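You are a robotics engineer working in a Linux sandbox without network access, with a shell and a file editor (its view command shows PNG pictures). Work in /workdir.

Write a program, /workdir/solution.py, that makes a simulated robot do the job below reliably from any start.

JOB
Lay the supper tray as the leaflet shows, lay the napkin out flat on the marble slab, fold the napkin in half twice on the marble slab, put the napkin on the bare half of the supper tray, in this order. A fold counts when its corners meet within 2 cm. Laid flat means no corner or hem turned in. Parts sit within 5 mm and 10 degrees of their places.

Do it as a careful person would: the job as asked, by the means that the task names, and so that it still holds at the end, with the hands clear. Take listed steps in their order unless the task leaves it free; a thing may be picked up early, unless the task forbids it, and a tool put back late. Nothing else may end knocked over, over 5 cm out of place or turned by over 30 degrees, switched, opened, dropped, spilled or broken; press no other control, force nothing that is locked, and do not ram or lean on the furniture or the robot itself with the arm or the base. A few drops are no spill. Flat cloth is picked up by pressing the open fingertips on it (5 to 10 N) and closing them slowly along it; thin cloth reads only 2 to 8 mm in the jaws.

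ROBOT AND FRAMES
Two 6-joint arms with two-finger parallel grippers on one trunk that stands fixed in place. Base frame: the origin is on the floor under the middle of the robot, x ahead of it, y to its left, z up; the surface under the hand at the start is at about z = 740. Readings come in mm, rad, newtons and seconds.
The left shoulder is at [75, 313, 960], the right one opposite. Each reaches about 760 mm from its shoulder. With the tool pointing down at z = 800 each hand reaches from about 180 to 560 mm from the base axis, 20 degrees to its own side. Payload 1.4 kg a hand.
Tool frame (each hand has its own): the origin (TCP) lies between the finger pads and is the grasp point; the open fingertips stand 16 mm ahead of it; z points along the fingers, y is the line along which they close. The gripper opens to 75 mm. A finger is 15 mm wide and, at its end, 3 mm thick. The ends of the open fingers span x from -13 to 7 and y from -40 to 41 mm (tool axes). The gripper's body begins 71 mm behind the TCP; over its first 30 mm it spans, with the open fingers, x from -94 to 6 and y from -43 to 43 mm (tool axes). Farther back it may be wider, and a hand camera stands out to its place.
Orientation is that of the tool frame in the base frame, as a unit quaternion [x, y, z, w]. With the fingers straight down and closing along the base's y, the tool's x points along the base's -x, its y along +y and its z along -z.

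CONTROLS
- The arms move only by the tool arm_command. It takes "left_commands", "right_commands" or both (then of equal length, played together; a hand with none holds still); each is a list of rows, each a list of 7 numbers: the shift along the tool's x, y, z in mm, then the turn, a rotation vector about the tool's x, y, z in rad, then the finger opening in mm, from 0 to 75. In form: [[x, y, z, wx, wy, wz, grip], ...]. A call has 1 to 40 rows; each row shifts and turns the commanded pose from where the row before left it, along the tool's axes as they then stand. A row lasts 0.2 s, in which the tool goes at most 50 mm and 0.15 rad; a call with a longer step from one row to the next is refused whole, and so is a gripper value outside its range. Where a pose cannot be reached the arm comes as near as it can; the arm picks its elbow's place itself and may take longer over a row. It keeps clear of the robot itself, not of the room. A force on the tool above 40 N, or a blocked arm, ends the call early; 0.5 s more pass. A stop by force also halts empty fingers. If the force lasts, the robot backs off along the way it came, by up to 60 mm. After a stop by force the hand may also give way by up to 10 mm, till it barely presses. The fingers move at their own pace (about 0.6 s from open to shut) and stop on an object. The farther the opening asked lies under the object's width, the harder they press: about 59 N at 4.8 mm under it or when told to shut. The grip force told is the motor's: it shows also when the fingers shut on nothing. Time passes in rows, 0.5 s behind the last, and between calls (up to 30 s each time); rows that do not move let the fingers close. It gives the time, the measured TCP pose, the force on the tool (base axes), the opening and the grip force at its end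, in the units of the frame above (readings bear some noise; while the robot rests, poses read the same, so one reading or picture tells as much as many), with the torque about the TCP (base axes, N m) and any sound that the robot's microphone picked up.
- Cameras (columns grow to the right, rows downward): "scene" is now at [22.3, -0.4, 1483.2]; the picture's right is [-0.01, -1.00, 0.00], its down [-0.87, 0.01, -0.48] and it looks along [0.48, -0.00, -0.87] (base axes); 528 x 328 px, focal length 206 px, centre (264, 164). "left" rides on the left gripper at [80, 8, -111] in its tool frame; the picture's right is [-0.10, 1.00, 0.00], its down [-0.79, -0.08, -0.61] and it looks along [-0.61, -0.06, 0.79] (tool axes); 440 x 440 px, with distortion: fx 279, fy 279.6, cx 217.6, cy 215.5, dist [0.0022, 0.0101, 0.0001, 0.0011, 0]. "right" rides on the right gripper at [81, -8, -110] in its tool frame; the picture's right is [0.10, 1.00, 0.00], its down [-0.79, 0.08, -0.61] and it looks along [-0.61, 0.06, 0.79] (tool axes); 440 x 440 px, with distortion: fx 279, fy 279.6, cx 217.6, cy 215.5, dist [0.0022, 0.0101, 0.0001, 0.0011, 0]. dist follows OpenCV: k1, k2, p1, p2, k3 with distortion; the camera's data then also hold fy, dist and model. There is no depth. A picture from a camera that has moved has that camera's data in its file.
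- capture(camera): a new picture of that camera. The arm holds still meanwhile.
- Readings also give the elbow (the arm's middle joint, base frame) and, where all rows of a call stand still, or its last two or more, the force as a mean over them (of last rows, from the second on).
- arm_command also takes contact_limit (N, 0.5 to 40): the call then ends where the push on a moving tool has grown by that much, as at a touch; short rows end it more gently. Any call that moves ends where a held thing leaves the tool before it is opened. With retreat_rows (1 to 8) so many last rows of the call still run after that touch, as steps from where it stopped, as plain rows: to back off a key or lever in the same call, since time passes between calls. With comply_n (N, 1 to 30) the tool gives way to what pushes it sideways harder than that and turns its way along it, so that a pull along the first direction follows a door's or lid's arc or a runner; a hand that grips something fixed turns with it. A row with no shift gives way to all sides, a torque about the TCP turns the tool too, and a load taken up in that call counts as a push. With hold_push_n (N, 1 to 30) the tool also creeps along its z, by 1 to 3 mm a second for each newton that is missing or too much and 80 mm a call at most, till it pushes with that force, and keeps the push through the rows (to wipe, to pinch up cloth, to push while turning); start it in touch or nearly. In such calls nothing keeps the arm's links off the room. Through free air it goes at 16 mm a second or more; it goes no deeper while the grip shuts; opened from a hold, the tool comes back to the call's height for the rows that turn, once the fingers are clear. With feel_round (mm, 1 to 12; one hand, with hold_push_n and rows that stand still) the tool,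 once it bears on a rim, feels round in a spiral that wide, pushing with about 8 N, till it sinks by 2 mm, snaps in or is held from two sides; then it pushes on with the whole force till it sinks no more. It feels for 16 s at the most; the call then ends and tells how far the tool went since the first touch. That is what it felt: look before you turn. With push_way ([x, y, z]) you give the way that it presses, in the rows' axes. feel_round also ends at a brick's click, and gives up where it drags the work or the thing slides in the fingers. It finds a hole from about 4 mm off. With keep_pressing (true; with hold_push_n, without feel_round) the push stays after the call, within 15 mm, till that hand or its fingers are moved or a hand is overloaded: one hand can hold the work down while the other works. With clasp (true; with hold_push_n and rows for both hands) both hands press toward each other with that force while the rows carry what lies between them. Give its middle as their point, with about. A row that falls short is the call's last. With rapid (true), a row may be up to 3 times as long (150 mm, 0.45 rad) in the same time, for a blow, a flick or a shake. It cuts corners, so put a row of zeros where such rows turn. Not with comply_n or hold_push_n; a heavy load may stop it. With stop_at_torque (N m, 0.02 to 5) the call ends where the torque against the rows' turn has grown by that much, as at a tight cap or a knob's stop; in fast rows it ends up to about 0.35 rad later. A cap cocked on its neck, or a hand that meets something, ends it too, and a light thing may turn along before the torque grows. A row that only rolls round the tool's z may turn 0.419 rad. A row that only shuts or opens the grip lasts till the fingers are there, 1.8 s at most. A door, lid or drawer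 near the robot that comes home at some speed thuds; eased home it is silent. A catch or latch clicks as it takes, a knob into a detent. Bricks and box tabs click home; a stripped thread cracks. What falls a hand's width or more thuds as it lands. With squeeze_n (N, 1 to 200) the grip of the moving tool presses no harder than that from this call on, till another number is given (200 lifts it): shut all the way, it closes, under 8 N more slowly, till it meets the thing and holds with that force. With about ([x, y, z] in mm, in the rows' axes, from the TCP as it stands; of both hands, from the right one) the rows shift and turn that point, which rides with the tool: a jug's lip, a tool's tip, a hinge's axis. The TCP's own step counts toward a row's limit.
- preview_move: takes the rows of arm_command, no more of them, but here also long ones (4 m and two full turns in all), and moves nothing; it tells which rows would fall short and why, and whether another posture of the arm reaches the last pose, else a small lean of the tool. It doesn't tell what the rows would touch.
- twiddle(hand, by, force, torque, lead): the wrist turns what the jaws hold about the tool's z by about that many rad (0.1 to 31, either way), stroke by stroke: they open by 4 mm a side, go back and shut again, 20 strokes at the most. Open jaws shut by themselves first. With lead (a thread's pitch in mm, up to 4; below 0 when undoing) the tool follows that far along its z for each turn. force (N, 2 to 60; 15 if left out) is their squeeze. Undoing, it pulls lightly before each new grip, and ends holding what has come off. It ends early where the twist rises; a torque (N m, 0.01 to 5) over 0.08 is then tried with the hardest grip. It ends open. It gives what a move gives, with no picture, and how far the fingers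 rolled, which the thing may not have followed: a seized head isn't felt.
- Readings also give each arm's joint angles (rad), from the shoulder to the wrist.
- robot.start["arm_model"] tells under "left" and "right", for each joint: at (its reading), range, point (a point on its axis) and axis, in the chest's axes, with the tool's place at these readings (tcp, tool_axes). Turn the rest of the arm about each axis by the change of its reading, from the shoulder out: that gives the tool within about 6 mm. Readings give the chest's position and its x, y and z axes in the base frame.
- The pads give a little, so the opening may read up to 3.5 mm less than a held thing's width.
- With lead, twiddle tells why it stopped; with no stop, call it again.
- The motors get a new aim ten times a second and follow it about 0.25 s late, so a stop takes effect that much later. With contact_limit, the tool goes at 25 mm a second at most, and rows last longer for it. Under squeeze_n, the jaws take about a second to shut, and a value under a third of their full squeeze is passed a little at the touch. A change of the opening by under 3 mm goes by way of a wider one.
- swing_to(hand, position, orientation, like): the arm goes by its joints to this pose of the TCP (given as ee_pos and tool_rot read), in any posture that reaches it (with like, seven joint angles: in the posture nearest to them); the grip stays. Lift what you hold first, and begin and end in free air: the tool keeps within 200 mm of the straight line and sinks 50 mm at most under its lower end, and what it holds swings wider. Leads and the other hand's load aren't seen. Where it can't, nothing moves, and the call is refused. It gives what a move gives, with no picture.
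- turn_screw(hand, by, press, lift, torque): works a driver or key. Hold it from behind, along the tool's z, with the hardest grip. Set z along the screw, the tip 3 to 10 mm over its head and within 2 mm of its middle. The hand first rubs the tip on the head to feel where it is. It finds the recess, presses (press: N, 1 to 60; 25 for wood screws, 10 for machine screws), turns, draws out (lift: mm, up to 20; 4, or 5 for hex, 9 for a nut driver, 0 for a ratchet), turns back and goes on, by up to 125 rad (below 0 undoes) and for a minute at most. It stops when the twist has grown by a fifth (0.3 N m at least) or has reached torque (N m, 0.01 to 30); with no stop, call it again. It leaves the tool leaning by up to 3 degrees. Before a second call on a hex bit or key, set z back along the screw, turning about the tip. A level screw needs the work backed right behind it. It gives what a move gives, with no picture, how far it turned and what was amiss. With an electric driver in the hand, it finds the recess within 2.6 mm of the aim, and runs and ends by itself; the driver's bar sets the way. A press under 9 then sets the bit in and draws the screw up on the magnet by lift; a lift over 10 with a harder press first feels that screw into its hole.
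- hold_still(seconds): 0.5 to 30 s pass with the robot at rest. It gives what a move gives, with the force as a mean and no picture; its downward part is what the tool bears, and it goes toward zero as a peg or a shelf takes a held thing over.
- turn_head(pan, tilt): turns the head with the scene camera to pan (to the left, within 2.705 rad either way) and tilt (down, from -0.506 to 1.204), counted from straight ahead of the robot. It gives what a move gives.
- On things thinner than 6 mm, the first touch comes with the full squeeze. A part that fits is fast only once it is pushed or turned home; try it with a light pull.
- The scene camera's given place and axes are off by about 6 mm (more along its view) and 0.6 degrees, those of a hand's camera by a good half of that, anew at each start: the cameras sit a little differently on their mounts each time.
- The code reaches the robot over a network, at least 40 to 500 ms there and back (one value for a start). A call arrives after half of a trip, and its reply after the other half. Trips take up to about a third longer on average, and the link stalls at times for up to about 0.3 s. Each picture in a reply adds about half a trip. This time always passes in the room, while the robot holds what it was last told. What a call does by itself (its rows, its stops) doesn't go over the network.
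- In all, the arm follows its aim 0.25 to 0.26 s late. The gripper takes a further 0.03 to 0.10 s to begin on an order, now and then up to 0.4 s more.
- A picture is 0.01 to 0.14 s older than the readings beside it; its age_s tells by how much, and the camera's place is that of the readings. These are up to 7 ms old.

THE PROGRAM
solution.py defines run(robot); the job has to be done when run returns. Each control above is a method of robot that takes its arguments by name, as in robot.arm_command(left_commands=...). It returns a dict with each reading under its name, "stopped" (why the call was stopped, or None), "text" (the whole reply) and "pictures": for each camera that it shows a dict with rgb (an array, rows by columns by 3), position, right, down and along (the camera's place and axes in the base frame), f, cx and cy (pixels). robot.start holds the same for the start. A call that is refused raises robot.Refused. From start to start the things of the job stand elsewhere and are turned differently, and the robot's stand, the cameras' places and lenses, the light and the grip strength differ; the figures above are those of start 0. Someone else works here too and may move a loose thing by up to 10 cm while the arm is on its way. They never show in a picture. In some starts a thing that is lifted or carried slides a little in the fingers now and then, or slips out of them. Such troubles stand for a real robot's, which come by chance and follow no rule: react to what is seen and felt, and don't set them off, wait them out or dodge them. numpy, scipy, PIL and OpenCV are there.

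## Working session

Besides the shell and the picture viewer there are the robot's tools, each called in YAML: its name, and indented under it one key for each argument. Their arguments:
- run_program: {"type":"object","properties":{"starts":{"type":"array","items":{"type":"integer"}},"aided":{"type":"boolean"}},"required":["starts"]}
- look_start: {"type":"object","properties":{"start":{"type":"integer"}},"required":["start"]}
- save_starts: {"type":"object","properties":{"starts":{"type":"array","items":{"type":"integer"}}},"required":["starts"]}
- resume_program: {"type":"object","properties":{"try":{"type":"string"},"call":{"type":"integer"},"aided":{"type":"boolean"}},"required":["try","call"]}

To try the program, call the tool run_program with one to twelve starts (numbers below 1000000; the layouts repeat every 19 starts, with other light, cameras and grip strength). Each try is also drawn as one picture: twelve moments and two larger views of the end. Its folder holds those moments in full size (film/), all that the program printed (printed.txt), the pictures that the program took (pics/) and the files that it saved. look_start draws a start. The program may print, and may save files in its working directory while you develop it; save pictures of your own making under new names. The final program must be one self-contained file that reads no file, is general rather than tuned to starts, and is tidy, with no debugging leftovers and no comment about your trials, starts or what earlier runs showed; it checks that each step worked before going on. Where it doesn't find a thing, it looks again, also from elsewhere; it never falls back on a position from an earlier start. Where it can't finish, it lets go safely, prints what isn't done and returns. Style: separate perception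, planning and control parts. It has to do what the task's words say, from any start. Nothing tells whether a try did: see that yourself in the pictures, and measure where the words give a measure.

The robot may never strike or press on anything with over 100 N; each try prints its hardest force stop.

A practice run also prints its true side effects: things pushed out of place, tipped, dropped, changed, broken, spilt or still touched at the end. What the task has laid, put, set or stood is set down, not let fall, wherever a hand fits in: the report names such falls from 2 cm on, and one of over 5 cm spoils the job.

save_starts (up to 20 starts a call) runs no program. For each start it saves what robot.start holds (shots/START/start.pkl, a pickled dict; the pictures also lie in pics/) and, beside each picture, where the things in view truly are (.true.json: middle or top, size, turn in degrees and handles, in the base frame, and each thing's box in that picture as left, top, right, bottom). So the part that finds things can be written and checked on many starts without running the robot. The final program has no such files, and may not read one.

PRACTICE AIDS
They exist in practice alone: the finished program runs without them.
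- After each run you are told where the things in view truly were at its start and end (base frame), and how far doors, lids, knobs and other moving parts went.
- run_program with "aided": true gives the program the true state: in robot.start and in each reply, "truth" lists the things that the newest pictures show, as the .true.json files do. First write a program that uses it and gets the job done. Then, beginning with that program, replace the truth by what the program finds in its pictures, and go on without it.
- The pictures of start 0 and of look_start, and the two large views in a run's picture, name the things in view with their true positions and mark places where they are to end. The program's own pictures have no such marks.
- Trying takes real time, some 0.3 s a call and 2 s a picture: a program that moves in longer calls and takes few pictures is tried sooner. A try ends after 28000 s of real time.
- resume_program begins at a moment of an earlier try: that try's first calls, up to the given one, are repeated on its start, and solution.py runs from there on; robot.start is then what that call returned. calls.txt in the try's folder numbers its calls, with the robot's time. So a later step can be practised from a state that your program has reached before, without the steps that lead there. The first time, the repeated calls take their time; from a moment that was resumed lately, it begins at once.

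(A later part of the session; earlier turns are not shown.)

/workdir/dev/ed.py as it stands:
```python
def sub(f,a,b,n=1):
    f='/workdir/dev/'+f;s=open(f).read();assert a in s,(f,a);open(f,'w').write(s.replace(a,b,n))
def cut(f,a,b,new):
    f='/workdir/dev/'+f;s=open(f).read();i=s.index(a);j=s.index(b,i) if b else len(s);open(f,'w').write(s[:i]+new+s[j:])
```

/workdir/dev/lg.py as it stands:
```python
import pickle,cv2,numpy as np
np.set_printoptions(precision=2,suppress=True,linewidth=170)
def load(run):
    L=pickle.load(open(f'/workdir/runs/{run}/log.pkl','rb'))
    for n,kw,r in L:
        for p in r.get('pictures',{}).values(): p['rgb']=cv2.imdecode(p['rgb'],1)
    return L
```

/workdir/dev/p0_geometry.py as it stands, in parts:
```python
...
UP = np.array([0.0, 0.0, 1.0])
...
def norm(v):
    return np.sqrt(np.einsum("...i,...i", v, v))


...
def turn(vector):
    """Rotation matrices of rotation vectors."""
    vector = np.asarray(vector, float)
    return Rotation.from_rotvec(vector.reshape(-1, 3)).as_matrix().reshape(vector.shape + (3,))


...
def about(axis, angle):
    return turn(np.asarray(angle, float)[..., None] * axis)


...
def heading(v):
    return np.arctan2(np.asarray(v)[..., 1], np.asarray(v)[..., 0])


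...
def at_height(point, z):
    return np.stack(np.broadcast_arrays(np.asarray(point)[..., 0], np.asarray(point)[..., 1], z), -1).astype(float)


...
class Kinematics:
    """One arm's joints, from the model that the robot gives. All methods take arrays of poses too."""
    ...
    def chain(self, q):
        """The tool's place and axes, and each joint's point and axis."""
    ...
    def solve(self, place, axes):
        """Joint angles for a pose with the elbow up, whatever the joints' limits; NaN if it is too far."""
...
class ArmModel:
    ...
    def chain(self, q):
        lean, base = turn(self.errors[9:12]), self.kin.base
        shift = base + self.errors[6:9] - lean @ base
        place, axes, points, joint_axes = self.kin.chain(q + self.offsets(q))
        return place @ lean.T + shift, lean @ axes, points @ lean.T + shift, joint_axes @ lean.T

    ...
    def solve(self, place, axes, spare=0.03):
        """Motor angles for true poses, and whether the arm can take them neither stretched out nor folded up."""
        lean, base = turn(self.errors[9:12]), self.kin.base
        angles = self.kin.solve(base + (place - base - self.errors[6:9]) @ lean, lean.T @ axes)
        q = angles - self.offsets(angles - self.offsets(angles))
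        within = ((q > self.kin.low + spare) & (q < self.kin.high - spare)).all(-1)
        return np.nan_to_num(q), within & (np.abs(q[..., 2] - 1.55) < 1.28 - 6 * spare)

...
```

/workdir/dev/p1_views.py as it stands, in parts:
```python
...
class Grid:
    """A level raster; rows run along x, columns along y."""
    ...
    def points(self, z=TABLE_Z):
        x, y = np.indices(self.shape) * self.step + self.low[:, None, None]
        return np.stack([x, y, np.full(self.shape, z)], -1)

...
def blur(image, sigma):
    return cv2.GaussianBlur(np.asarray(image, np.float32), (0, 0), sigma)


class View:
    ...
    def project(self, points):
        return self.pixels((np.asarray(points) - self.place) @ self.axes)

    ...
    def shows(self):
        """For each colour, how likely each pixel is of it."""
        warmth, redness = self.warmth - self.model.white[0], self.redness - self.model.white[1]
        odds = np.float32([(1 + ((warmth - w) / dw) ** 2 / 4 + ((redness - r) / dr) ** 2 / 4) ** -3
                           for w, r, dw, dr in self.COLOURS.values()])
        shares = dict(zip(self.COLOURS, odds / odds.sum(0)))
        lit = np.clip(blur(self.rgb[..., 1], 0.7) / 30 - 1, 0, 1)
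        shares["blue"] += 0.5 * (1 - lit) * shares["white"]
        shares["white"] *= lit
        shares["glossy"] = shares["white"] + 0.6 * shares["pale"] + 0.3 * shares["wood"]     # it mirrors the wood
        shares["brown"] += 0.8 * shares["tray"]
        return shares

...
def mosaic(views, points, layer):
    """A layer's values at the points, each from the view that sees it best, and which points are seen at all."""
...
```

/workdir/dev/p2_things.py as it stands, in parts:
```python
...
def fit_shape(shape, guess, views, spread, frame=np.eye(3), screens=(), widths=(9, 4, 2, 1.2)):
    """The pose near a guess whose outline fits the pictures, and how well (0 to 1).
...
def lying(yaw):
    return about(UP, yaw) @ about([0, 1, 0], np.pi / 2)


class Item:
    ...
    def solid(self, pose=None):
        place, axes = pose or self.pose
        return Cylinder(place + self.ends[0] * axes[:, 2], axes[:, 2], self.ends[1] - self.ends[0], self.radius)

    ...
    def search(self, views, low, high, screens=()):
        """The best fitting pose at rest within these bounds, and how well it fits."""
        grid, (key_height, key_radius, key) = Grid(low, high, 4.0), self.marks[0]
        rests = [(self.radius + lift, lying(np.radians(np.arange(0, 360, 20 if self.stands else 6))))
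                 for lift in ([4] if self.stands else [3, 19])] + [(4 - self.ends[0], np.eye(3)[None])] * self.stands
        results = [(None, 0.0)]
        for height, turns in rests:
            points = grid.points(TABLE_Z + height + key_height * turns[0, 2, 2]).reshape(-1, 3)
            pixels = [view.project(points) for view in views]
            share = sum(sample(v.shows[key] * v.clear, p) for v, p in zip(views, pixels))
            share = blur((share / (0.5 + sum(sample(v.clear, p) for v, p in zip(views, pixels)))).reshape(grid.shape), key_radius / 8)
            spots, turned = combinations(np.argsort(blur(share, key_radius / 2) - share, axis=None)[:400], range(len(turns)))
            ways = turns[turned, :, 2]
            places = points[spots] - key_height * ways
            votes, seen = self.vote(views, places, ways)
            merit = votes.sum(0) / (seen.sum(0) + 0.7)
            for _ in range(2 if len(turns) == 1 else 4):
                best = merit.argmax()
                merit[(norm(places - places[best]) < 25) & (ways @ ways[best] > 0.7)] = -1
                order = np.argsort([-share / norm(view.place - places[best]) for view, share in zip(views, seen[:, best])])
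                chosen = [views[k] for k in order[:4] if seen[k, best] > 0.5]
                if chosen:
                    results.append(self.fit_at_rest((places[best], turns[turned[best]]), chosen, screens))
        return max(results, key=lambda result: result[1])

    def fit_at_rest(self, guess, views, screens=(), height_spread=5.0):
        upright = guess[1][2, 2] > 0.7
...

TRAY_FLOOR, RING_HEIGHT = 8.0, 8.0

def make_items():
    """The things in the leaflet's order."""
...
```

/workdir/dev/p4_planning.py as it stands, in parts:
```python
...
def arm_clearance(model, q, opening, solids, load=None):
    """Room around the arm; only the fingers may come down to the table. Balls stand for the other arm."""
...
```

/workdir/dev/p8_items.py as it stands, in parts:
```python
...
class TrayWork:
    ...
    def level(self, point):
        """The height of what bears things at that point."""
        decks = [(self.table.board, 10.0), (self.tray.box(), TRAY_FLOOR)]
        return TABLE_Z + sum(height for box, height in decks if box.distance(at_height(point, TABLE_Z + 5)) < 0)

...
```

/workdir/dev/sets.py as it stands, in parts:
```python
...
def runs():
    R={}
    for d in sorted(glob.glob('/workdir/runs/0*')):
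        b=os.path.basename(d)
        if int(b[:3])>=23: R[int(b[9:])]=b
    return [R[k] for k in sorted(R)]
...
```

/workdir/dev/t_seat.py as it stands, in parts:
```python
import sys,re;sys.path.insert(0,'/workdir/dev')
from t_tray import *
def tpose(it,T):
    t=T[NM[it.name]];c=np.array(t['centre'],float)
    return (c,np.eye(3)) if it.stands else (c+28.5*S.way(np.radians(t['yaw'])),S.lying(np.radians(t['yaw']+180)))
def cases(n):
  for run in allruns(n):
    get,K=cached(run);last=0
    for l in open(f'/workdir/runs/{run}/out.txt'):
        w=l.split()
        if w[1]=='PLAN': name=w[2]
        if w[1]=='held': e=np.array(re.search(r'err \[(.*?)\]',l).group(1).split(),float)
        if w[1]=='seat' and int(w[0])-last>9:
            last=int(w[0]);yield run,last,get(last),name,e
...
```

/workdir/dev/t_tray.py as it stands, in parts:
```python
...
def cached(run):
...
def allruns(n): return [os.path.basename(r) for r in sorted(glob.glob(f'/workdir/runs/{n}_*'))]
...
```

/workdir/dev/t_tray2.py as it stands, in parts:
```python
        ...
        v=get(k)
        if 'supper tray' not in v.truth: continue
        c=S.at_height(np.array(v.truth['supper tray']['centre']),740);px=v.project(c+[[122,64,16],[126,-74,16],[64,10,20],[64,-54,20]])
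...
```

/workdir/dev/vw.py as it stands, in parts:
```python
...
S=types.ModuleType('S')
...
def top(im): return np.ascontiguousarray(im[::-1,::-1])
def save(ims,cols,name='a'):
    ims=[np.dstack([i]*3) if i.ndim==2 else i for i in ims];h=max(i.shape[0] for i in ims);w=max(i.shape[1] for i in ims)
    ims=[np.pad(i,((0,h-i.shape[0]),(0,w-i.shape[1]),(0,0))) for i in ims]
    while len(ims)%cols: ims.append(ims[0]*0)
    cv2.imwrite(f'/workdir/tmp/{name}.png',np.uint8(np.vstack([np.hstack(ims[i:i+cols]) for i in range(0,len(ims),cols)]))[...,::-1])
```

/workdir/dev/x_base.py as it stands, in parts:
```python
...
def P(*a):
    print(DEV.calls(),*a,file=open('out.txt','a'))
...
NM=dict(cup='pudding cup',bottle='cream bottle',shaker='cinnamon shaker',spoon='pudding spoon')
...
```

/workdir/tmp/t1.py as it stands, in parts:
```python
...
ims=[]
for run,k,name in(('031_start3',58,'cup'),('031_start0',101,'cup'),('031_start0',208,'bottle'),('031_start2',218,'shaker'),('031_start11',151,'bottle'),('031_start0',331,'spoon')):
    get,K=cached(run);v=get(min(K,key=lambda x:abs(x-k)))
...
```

View /workdir/tmp/a.png

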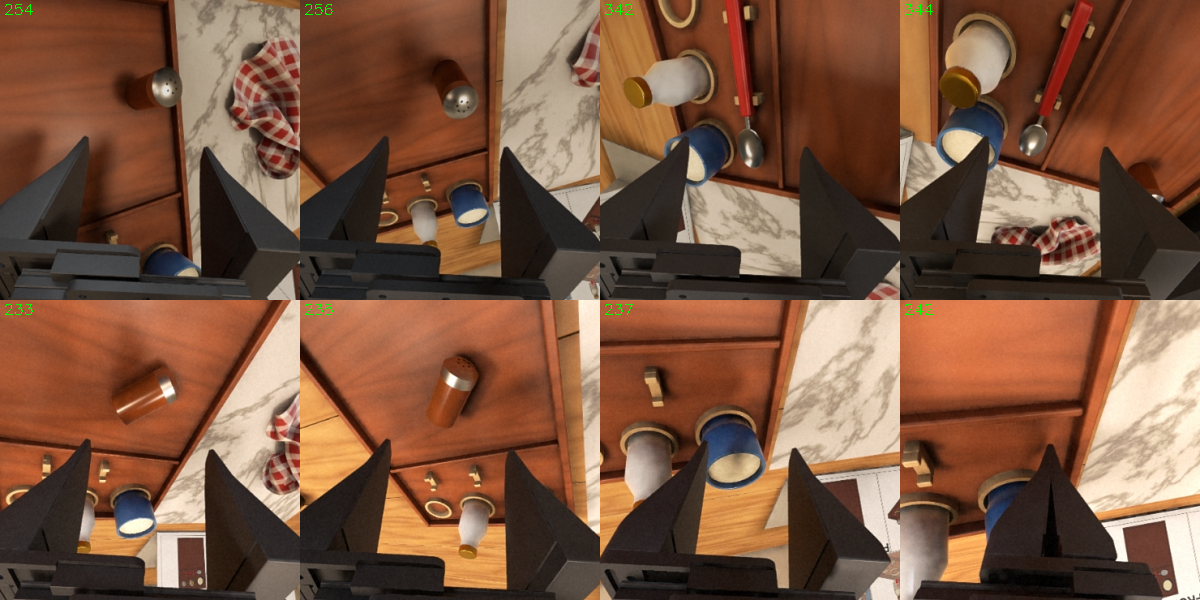

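```bash
cd /workdir && export OMP_NUM_THREADS=1 && python3 - <<'EOF'
import sys;sys.path.insert(0,'dev')
from ed import *
sub('p1_views.py','shares["brown"] += 0.8 * shares["tray"]','shares["brown"] += shares["tray"] * np.clip(1 - 3 * cv2.blur(shares["tray"], (91, 91)), 0, 0.8)    # unless it is the tray')
from t_seat import *
a=[];b=[];c=[]
for run,k in(('031_start0',254),('031_start11',233),('031_start11',235),('031_start3',371),('031_start9',253),('031_start15',198)):
    get,K=cached(run);v=get(min(K,key=lambda x:abs(x-k)));f=lambda im:cv2.resize(np.uint8(np.clip(im,0,255))[:280,80:360],(210,210),interpolation=cv2.INTER_AREA)
    a.append(f(v.rgb));b.append(f(255*np.dstack([v.shows['brown'],v.shows['white'],v.shows['red']])));c.append(f(np.dstack([(v.warmth-v.redness-v.model.white[0])*150]*3)))
save(a+b+c,6)
EOF
```

```text
(no output)
```

View /workdir/tmp/a.png

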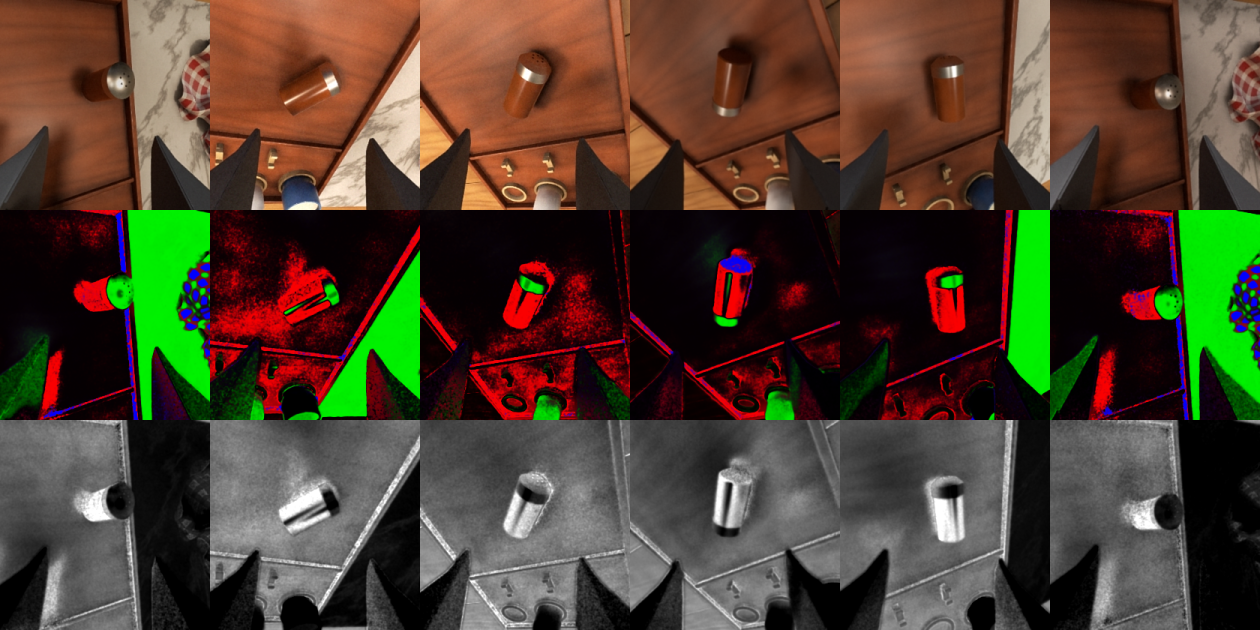

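```bash
cd /workdir && export OMP_NUM_THREADS=1 && python3 - <<'EOF'
import sys;sys.path.insert(0,'dev')
from ed import *
f='p2_things.py'
cut(f,'        return max(results, key=lambda result: result[1])\n\n    def fit_at_rest','TRAY_FLOOR, RING','''        if self.pose and len(views) <= 4:
            results.append(self.fit_at_rest(self.pose, views, screens))
        pose, quality = max(results, key=lambda result: result[1])
        if pose and not self.stands:    # the bowl alone tells which way the spoon points
            both = pose, (pose[0], pose[1] * [1, -1, -1])
            pose = max(both, key=lambda way_round: fit_shape(self.shape[1:], way_round, views, [2] * 3 + [0.02] * 3, screens=screens)[1])
        return pose, quality

    def fit_at_rest(self, guess, views, screens=(), freedom=1.0):
        """With little freedom, the guess's height and tilt are kept."""
        upright = guess[1][2, 2] > 0.7
        spread = [10, 10, 5 * freedom] + ([0.12 * freedom ** 2] * 2 + [1e-3] if upright else [1e-3, 0.06 * freedom, 0.3])
        return fit_shape(self.shape, guess, views, spread, about(UP, heading(guess[1][:, 2])), screens)

    def resting(self, pose, level):
        """The nearest pose in which it rests squarely on that level."""
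        if pose[1][2, 2] > 0.7:
            return at_height(pose[0], level - self.ends[0]), np.eye(3)
        return at_height(pose[0], level + (self.radius if self.stands else 5)), lying(heading(pose[1][:, 2]))


''')
EOF
cat > dev/t_find.py <<'EOF'
import sys;sys.path.insert(0,'/workdir/dev')
from t_seat import *
R={};ims=[]
for run in allruns(sys.argv[1])[int(sys.argv[2])::2]:
    get,K=cached(run)
    for l in open(f'/workdir/runs/{run}/out.txt'):
        w=l.split()
        if w[1]!='found': continue
        k=K.index(int(w[0]));W=[get(K[k-1]),get(K[k])];items=S.make_items();it=[i for i in items if i.name==w[2]][0];T=W[1].truth;t=T[NM[it.name]];p=tpose(it,T)
        if S.norm(W[1].project(p[0])-[220,120])>90: continue
        oth=[i.solid(tpose(i,T)) for i in items if i is not it and NM[i.name] in T]
        pose,q=it.search(W,p[0]-130,p[0]+130,oth);e=pose[0]-p[0];tl=np.degrees(np.arccos(pose[1][2,2]))
        bad=S.norm(e)>13 or (abs(tl-t['tilt'])>7 if it.stands else pose[1][:,2]@p[1][:,2]<.98)
        R.setdefault(it.name,[]).append([q,e[2]])
        if bad or q<.25: print(run,w[0],it.name,round(q,2),e.round(),round(tl),t['tilt'],t['centre'])
for k in R: print(k,len(R[k]),np.percentile(R[k],[0,10,50,100],axis=0).T.ravel())
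EOF
python3 dev/t_find.py 031 0 & python3 dev/t_find.py 031 1; wait
```

```text
031_start11 315 spoon 0.48 [-1. -1.  6.] 104 20 [390.0, -168.0, 773.0]
031_start11 415 spoon 0.49 [  6.   6. -15.] 90 0 [464.0, -147.0, 762.0]
031_start2 201 bottle 0.47 [-2. 10. -3.] 92 106 [446.0, 26.0, 769.0]
cup 12 [ 0.59  0.61  0.64  0.7  -3.35 -1.28  0.96  3.44]
bottle 10 [ 0.42  0.44  0.47  0.6  -2.65 -1.93  1.03  3.39]
shaker 6 [ 0.36  0.36  0.42  0.47 -2.35 -1.86 -0.31  2.2 ]
spoon 16 [  0.38   0.48   0.53   0.68 -15.48  -4.62   0.55   5.92]
031_start15 354 spoon 0.63 [-2.  0. -0.] 89 0 [414.0, -145.0, 763.0]
031_start15 452 spoon 0.65 [-2.  1.  1.] 89 0 [414.0, -146.0, 763.0]
031_start9 124 cup 0.47 [  6. -10.   1.] 9 0 [571.0, 16.0, 775.0]
cup 16 [ 0.47  0.52  0.61  0.66 -1.47 -1.24  0.93  3.24]
bottle 14 [ 0.37  0.39  0.48  0.57 -3.59 -1.43  0.9   3.96]
shaker 9 [ 0.33  0.34  0.39  0.47 -1.9  -1.49  1.17  3.22]
spoon 22 [ 0.39  0.47  0.54  0.65 -3.03 -0.32  2.05 10.1 ]
```

```bash
cd /workdir && python3 - <<'EOF'
import sys;sys.path.insert(0,'dev')
from t_seat import *
get,K=cached('031_start8');m=get(K[10]).model
c=[l for l in pickle.load(open('runs/031_start8/log.pkl','rb')) if not l[0].startswith('note')]
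for k in(122,123,124,125,126,127,156):
    r=c[k][2];q=np.array(r['left_joint angles'])[S.JOINTS];p,R,pts,_=m.chain(q);print(k,c[k][0],r['time_s'],q,p.round(),pts[2:5].round().ravel(),r['left_wrist_force'],r.get('stopped'),S.arm_clearance(m,q,75,[]).round())
k=123;q=np.array(c[122][2]['left_joint angles'])[S.JOINTS];p,R=m.kin.pose(q)
for r in c[k][1]['left_commands']:
    p,R=p+R@r[:3],R@S.turn(r[3:6]);print(m.kin.solve(p,R),p.round())
print(m.kin.low,m.kin.high)
EOF
ls runs/031_start8/film; grep -n '^12[2-6]' runs/031_start8/calls.txt | cut -c1-200
```

```text
122 arm_command 199.2 [-0.8   0.17  1.64  1.3   1.56 -0.  ] [257. 499. 978.] [ 107.  351. 1218.  283.  531. 1219.  312.  559. 1145.] [-0.4, 0.2, 0.9] None 66.0
123 arm_command 201.9 [-1.38  0.56  1.67  1.35  1.21 -0.2 ] [161. 536. 886.] [  92.  463. 1179.  138.  687. 1074.  140.  689.  990.] [-0.8, 0.5, -0.5] stopped in row 10 (left hand): the arm was blocked (forearm on something outside); the commanded pose is now the measured one 32.0
124 swing_to 202.8 [-1.38  0.56  1.67  1.35  1.21 -0.2 ] [161. 536. 886.] [  92.  463. 1179.  138.  687. 1074.  140.  689.  990.] [-0.5, 0.4, -0.5] None 32.0
125 arm_command 204.1 [-1.29  0.6   1.62  1.35  1.17 -0.14] [193. 535. 885.] [ 108.  467. 1174.  175.  687. 1071.  177.  689.  987.] [1.7, 3.9, -0.1] stopped in row 3 (left hand): the arm was blocked; the commanded pose is now the measured one 34.0
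126 swing_to 205.0 [-1.29  0.6   1.63  1.36  1.17 -0.14] [193. 534. 884.] [ 108.  467. 1174.  175.  687. 1069.  177.  689.  985.] [-0.2, -1.7, 0.1] None 33.0
127 arm_command 206.6 [-0.97  0.67  1.79  1.21  1.09 -0.19] [253. 453. 840.] [ 167.  456. 1164.  282.  619. 1010.  281.  615.  926.] [-0.1, -1.3, -0.5] None 22.0
156 arm_command 268.0 [-1.59 -0.24  2.35 -0.52  1.27  0.09] [ 105.  732. 1080.] [  60.  262. 1214.   57.  503. 1137.   55.  579. 1172.] [-0.2, -1.3, -0.1] stopped in row 21 (left hand): the arm was blocked (hand on something outside); the commanded pose is now the measured one 91.0
[-0.85  0.21  1.65  1.32  1.52 -0.03] [248. 502. 968.]
[-0.89  0.25  1.66  1.33  1.49 -0.05] [238. 503. 957.]
[-0.98  0.31  1.66  1.33  1.44 -0.08] [225. 512. 943.]
[-1.06  0.37  1.66  1.33  1.39 -0.11] [211. 520. 929.]
[-1.15  0.43  1.66  1.34  1.34 -0.13] [197. 527. 915.]
[-1.23  0.49  1.67  1.34  1.29 -0.16] [182. 532. 903.]
[-1.32  0.54  1.67  1.34  1.25 -0.19] [167. 536. 890.]
[-1.4   0.6   1.67  1.35  1.2  -0.22] [153. 538. 879.]
[-1.49  0.66  1.67  1.35  1.15 -0.24] [138. 540. 868.]
[-1.57  0.72  1.68  1.35  1.1  -0.27] [124. 540. 857.]
[-1.57  0.72  1.68  1.35  1.1  -0.27] [124. 540. 857.]
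[-1.56  0.69  1.66  1.33  1.12 -0.25] [124. 550. 859.]
[-2.49 -1.45  0.12 -1.45  0.12 -1.97] [2.93 1.97 2.96 1.45 3.02 1.97]
00_0s.png
01_20s.png
02_40s.png
03_67s.png
04_85s.png
05_104s.png
06_117s.png
07_141s.png
08_171s.png
09_202s.png
10_239s.png
11_268s.png
122:122 199.2 s arm_command
123:123 201.9 s arm_command
124:124 202.8 s swing_to
125:125 204.1 s arm_command
126:126 205.0 s swing_to
```

```bash
cd /workdir && python3 - <<'EOF'
import cv2,numpy as np
ims=[cv2.imread(f'runs/031_start8/film/{n}.png') for n in('09_202s','11_268s')]
print(ims[0].shape)
a=np.hstack([cv2.resize(i,(640,400)) for i in ims])
sm=[cv2.resize(cv2.imread(f'shots/{n}/pics/000_scene.png'),(256,159),interpolation=cv2.INTER_AREA) for n in range(20)]
for n,s in enumerate(sm): cv2.putText(s,str(n),(3,14),0,.5,(0,255,0))
cv2.imwrite('tmp/a.png',np.vstack([a]+[np.hstack(sm[i:i+5]) for i in range(0,20,5)]))
EOF
```

```text
(400, 640, 3)
```

View /workdir/tmp/a.png

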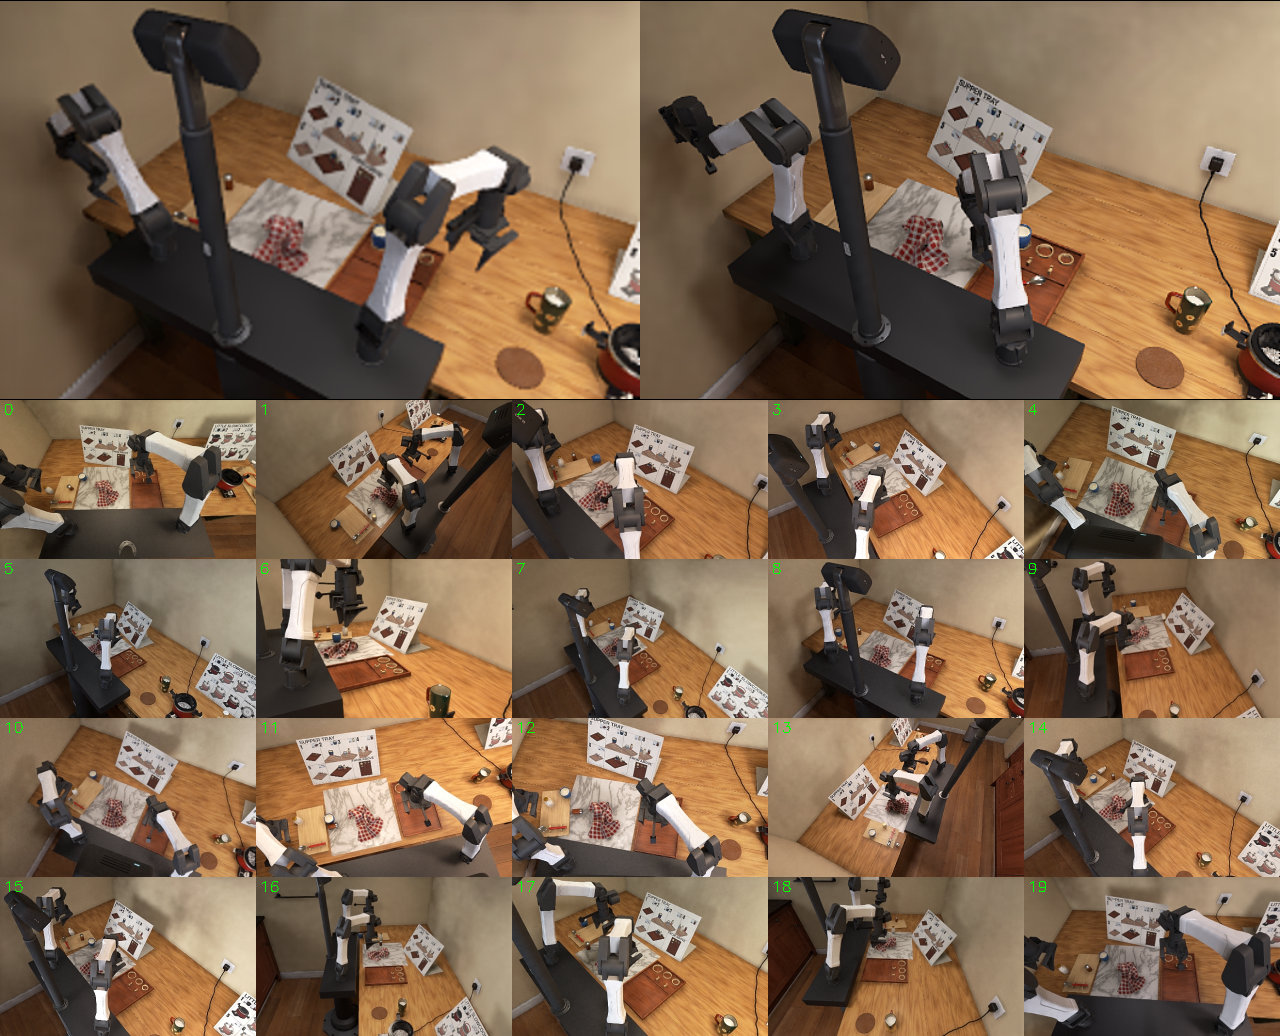

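```bash
cd /workdir && export OMP_NUM_THREADS=1 && cat > tmp/t3.py <<'EOF'
import sys;sys.path.insert(0,'/workdir/dev')
from t_seat import *
R={int(r[9:])%19:r for r in runs()}
for n in sorted(R)[int(sys.argv[1])::2]:
    try: get,K=cached(R[n])
    except Exception as e: print(n,e);continue
    W=[get(k) for k in K if k<=37];T={}
    for w in W[::-1]: T.update(w.truth)
    g=S.Grid([100,-800],[1000,1100],4.5);im,seen=S.mosaic(W,g.points(),lambda v:v.rgb);im=top(np.uint8(im));cv2.putText(im,str(n),(3,14),0,.5,(0,255,0));cv2.imwrite(f'/workdir/tmp/m{n}.png',im)
    g=S.Grid([300,500],[650,1200],5);w,seen=S.mosaic(W,g.points(),lambda v:v.shows['wood']);y=500+5*np.cumsum(((w-.4)*seen).sum(0)).argmax()
    print(n,T['supper tray']['centre'][:2],y,y-T['supper tray']['centre'][1],[(k,t.get('centre')) for k,t in T.items() if 'mug' in k or k=='slow cooker'])
EOF
python3 tmp/t3.py 0 & python3 tmp/t3.py 1; wait; python3 - <<'EOF'
import sys;sys.path.insert(0,'/workdir/dev')
from vw import *
save([cv2.imread(f'tmp/m{n}.png') for n in range(19) if os.path.exists(f'tmp/m{n}.png')],3)
EOF
```

```text
1 [400.0, -150.0] 790 940.0 []
3 [400.0, 0.0] 940 940.0 []
5 [350.0, -100.0] 830 930.0 []
8 [350.0, -200.0] 745 945.0 []
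10 [350.0, -100.0] 845 945.0 []
13 [350.0, -100.0] 840 940.0 []
15 [350.0, -100.0] 840 940.0 []
18 [350.0, -100.0] 845 945.0 []
0 [350.0, -150.0] 790 940.0 []
2 [350.0, 0.0] 950 950.0 []
4 [350.0, -50.0] 890 940.0 []
7 [350.0, -50.0] 890 940.0 []
9 [450.0, -50.0] 880 930.0 []
11 [400.0, -150.0] 785 935.0 []
14 [350.0, -50.0] 900 950.0 []
17 [400.0, -150.0] 785 935.0 []
```

View /workdir/tmp/a.png

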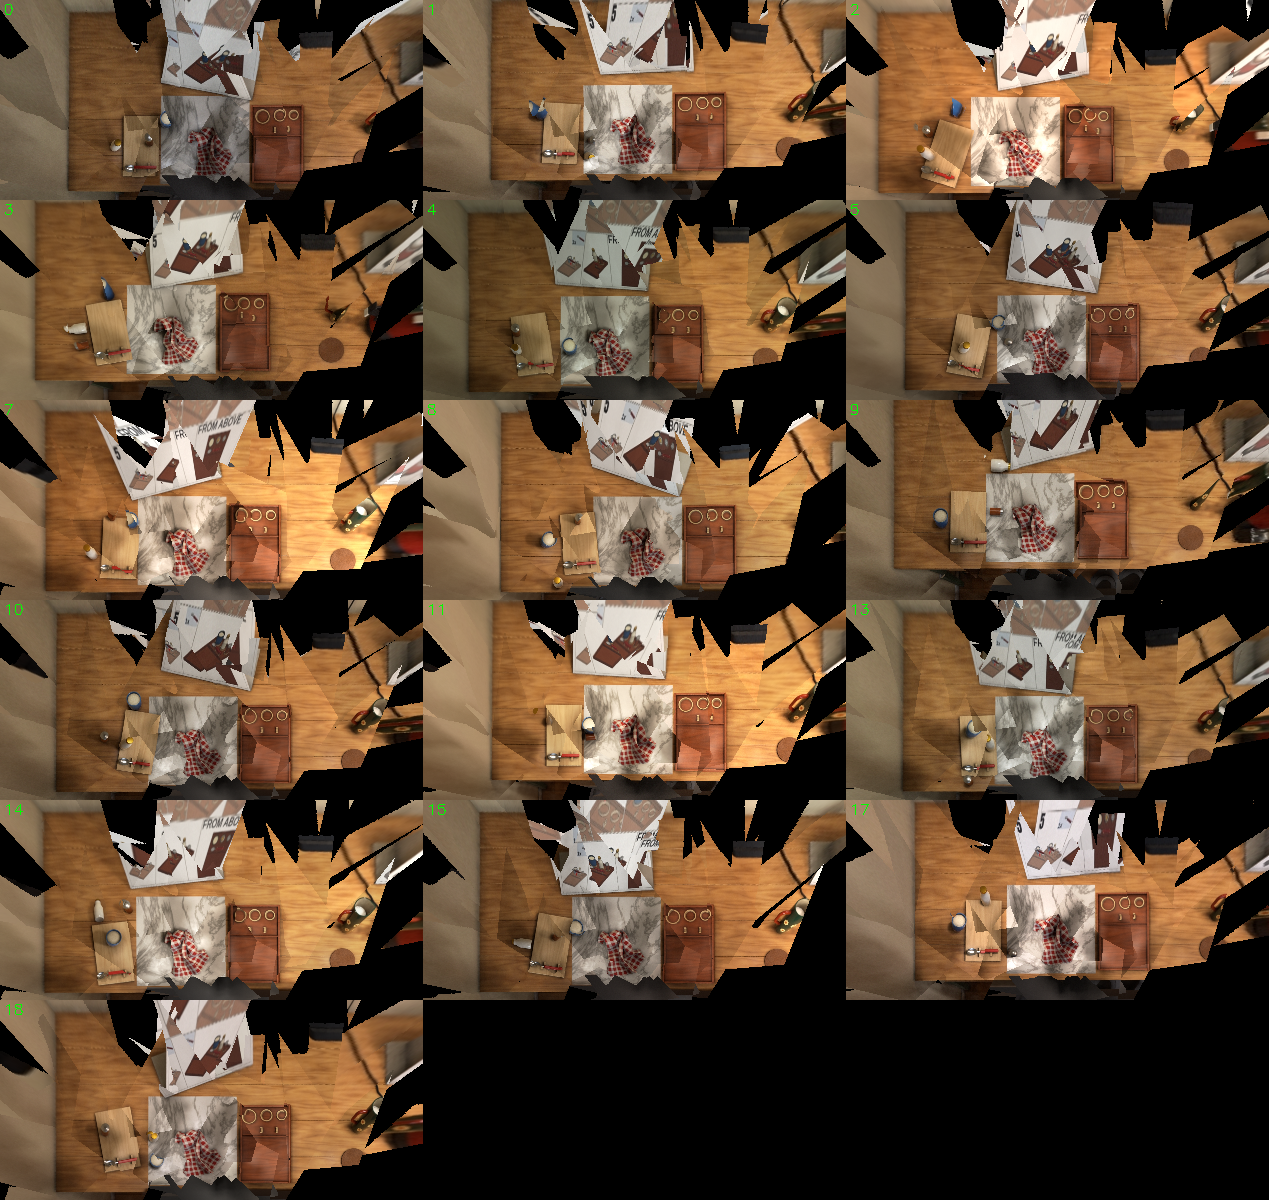

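```bash
cd /workdir; export OMP_NUM_THREADS=1 && cat > tmp/t4.py <<'EOF'
import sys;sys.path.insert(0,'/workdir/dev')
from t_seat import *
F={}
for run in allruns('031'):
    c=[l for l in pickle.load(open(f'runs/{run}/log.pkl','rb')) if not l[0].startswith('note')];K={s:S.Kinematics(c[0][2],s) for s in('left','right')};P={};pq={}
    for i,(n,kw,r) in enumerate(c):
        if n=='swing_to': P[kw['hand']]=np.array(kw['position']),S.Rotation.from_quat(kw['orientation']).as_matrix()
        if n!='arm_command': continue
        for s in K:
            if s+'_commands' not in kw: continue
            Q=[]
            for row in kw[s+'_commands']:
                p,R=P[s];P[s]=p+R@row[:3],R@S.turn(row[3:6]);Q.append(K[s].solve(*P[s]))
            q=np.array(r[s+'_joint angles'])[S.JOINTS];o=r[s+'_opening'];k='none' if row[6]>0 or o<5 else 'cup' if o>50 else 'bottle' if o>33 else 'shaker' if o>20 else 'spoon'
            if len(Q)>7 and s in pq and not r['stopped']:
                pl,_,pts,ax=K[s].chain(q);lev=np.cross(ax,pl-pts)[:,2]/-1000
                for j in(1,3):
                    d=Q[-3][j]-Q[-5][j]
                    if abs(d)>.01 and r[s+'_ee_pos'][2]>815: F.setdefault((k,j,int(np.sign(d))),[]).append((np.degrees(q[j]-Q[-2][j]),lev[j]))
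            if run=='031_start0' and (60<i<81 or 140<i<160) and s in pq: print(i,len(Q),'lead',np.degrees(Q[0]-Q[-1]).round(1),'err',np.degrees(q-Q[-1]).round(2))
            pq[s]=q
for k in sorted(F): print(k,len(F[k]),np.median(F[k],0))
EOF
python3 tmp/t4.py | tr -s ' '
```

```text
62 6 lead [ 0.1 -1.5 0.4 0.6 -0.5 0.4] err [-0.15 0.8 -0.3 1.6 0.03 0.09]
63 3 lead [ 0.6 -1.8 1.1 -1.2 0. -0. ] err [-0.15 0.69 -0.24 1.37 0.03 0.09]
64 3 lead [ 0.7 -2.3 1.3 -2.6 0. -0. ] err [-0.09 0.57 0.56 -0. 0.03 -0.03]
65 3 lead [ 0.8 -2.7 -1. -0. 0. -0. ] err [-0.15 0.57 0.5 -0. 0.03 -0.03]
66 3 lead [ 0.9 -3. -1.2 -0. 0. -0. ] err [-0.15 0.69 0.39 -0. 0.03 -0.03]
68 3 lead [ 0.6 -1.9 1.2 -1.3 -1.2 0.9] err [-0.09 0.88 0.13 0.13 0.36 -0.06]
69 3 lead [ 0.6 -1.8 1.1 -1.2 -1.2 -0. ] err [-0.09 0.94 0.07 0.25 0.36 -0.06]
70 3 lead [ 0.7 -2.1 1.3 -1.4 -1.4 -0. ] err [-0.09 0.94 0.07 0.25 0.36 -0.06]
71 3 lead [ 0.8 -2.5 1.5 -1.6 -1.6 -0. ] err [-0.09 0.88 0.13 0.13 0.36 -0.06]
72 3 lead [ 0.9 -2.8 1.7 -1.8 -1.8 -0. ] err [-0.04 0.65 0.64 -0.38 0.36 -0.18]
74 3 lead [ 0.6 -1.9 -1.2 1.3 -1.2 1.1] err [-0.15 0.59 0.09 0.82 -0.06 0.29]
75 3 lead [ 0.6 -1.8 0. -1.2 0. -0. ] err [-0.15 0.59 0.09 0.82 0.05 0.29]
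76 3 lead [ 0.7 -2.1 0. -1.4 0. -0. ] err [-0.15 0.59 0.09 0.82 -0.06 0.29]
77 3 lead [ 0.8 -2.5 0. -1.6 0. -0. ] err [-0.15 0.48 0.2 0.7 -0.06 0.29]
78 3 lead [ 0.9 -2.8 0. -2.3 0. -0. ] err [-0.04 0.59 0.26 -0.27 0.05 0.29]
80 8 lead [ 0.8 -2.2 -0.9 1. -0.6 -0.5] err [-0.1 0.13 -0.07 0.16 -0.51 -0.2 ]
142 5 lead [ 0.1 0.4 0.2 0.6 -1. -1.2] err [ 0.01 1.03 0.13 0.29 -0.16 -0.17]
143 3 lead [-0.7 -1.7 0.9 -1.2 -0. 0. ] err [ 0.01 1.03 0.13 0.18 -0.16 -0.17]
144 3 lead [-0.8 -2. 1.1 -1.4 -0. 0. ] err [ 0.07 1.03 0.13 0.18 -0.04 -0.17]
145 3 lead [-0.8 -2.3 1.3 -1.7 -0. 0. ] err [ 0.01 1.03 0.42 -0.22 -0.16 -0.17]
146 3 lead [-0.9 -2.7 -1.1 1.5 -0. 0. ] err [-0.11 0.74 0.3 0.47 -0.16 -0.17]
148 3 lead [-0.2 -1.8 -1. -1.3 1.2 0.7] err [-0.03 0.68 -0.08 0.3 -0.02 -0.12]
149 3 lead [ 0. -1.7 0.9 -1.2 -0. 0. ] err [-0.03 0.68 0.43 0.01 -0.02 -0.18]
150 3 lead [-0. -2. -0.7 0. -0. 0. ] err [-0.03 0.68 0.43 0.01 -0.02 -0.18]
151 3 lead [-0. -2.3 -0.9 0. -0. 0. ] err [-0.14 0.68 0.26 0.01 -0.02 -0.18]
152 3 lead [-0. -2.7 -1. 0. -0. 0. ] err [-0.03 0.68 0.26 0.01 -0.02 -0.18]
154 3 lead [-0.2 -1.8 -0.2 -1.3 1.3 0.7] err [ 0.01 0.71 0.24 0.13 0.05 -0.12]
155 3 lead [-0. -1.7 0. -1.2 -0. 0. ] err [-0.04 0.71 0.24 -0.1 0.05 -0.12]
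156 3 lead [ 0. -2. 0. -0. -0. 0.] err [ 0.01 0.71 0.24 -0.1 0.05 -0.12]
157 3 lead [ 0. -2.3 0. -0. -0. 0. ] err [-0.04 0.59 0.24 -0.1 0.05 -0.12]
158 3 lead [ 0. -2.8 0. -0. -0. 0. ] err [ 0.01 0.59 0.24 -0.1 0.05 -0.12]
('bottle', 1, -1) 14 [2.04 0.37]
('bottle', 1, 1) 16 [-1.15 0.47]
('bottle', 3, -1) 11 [1.37 0.04]
('bottle', 3, 1) 19 [-1.37 0.01]
('cup', 1, -1) 15 [2.57 0.43]
('cup', 1, 1) 14 [-0.93 0.52]
('cup', 3, -1) 15 [1.76 0.02]
('cup', 3, 1) 24 [-1.18 0.03]
('none', 1, -1) 322 [1.6 0.32]
('none', 1, 1) 255 [-1.51 0.38]
('none', 3, -1) 223 [1.46 0.01]
('none', 3, 1) 281 [-1.64 -0.02]
('shaker', 1, -1) 8 [2.2 0.37]
('shaker', 1, 1) 7 [-1.77 0.45]
('shaker', 3, -1) 6 [ 1.23 -0. ]
('shaker', 3, 1) 9 [-1.63 -0.01]
('spoon', 1, -1) 26 [1.82 0.36]
('spoon', 1, 1) 17 [-1.44 0.44]
('spoon', 3, -1) 10 [1.36 0. ]
('spoon', 3, 1) 32 [-1.67 -0. ]
```

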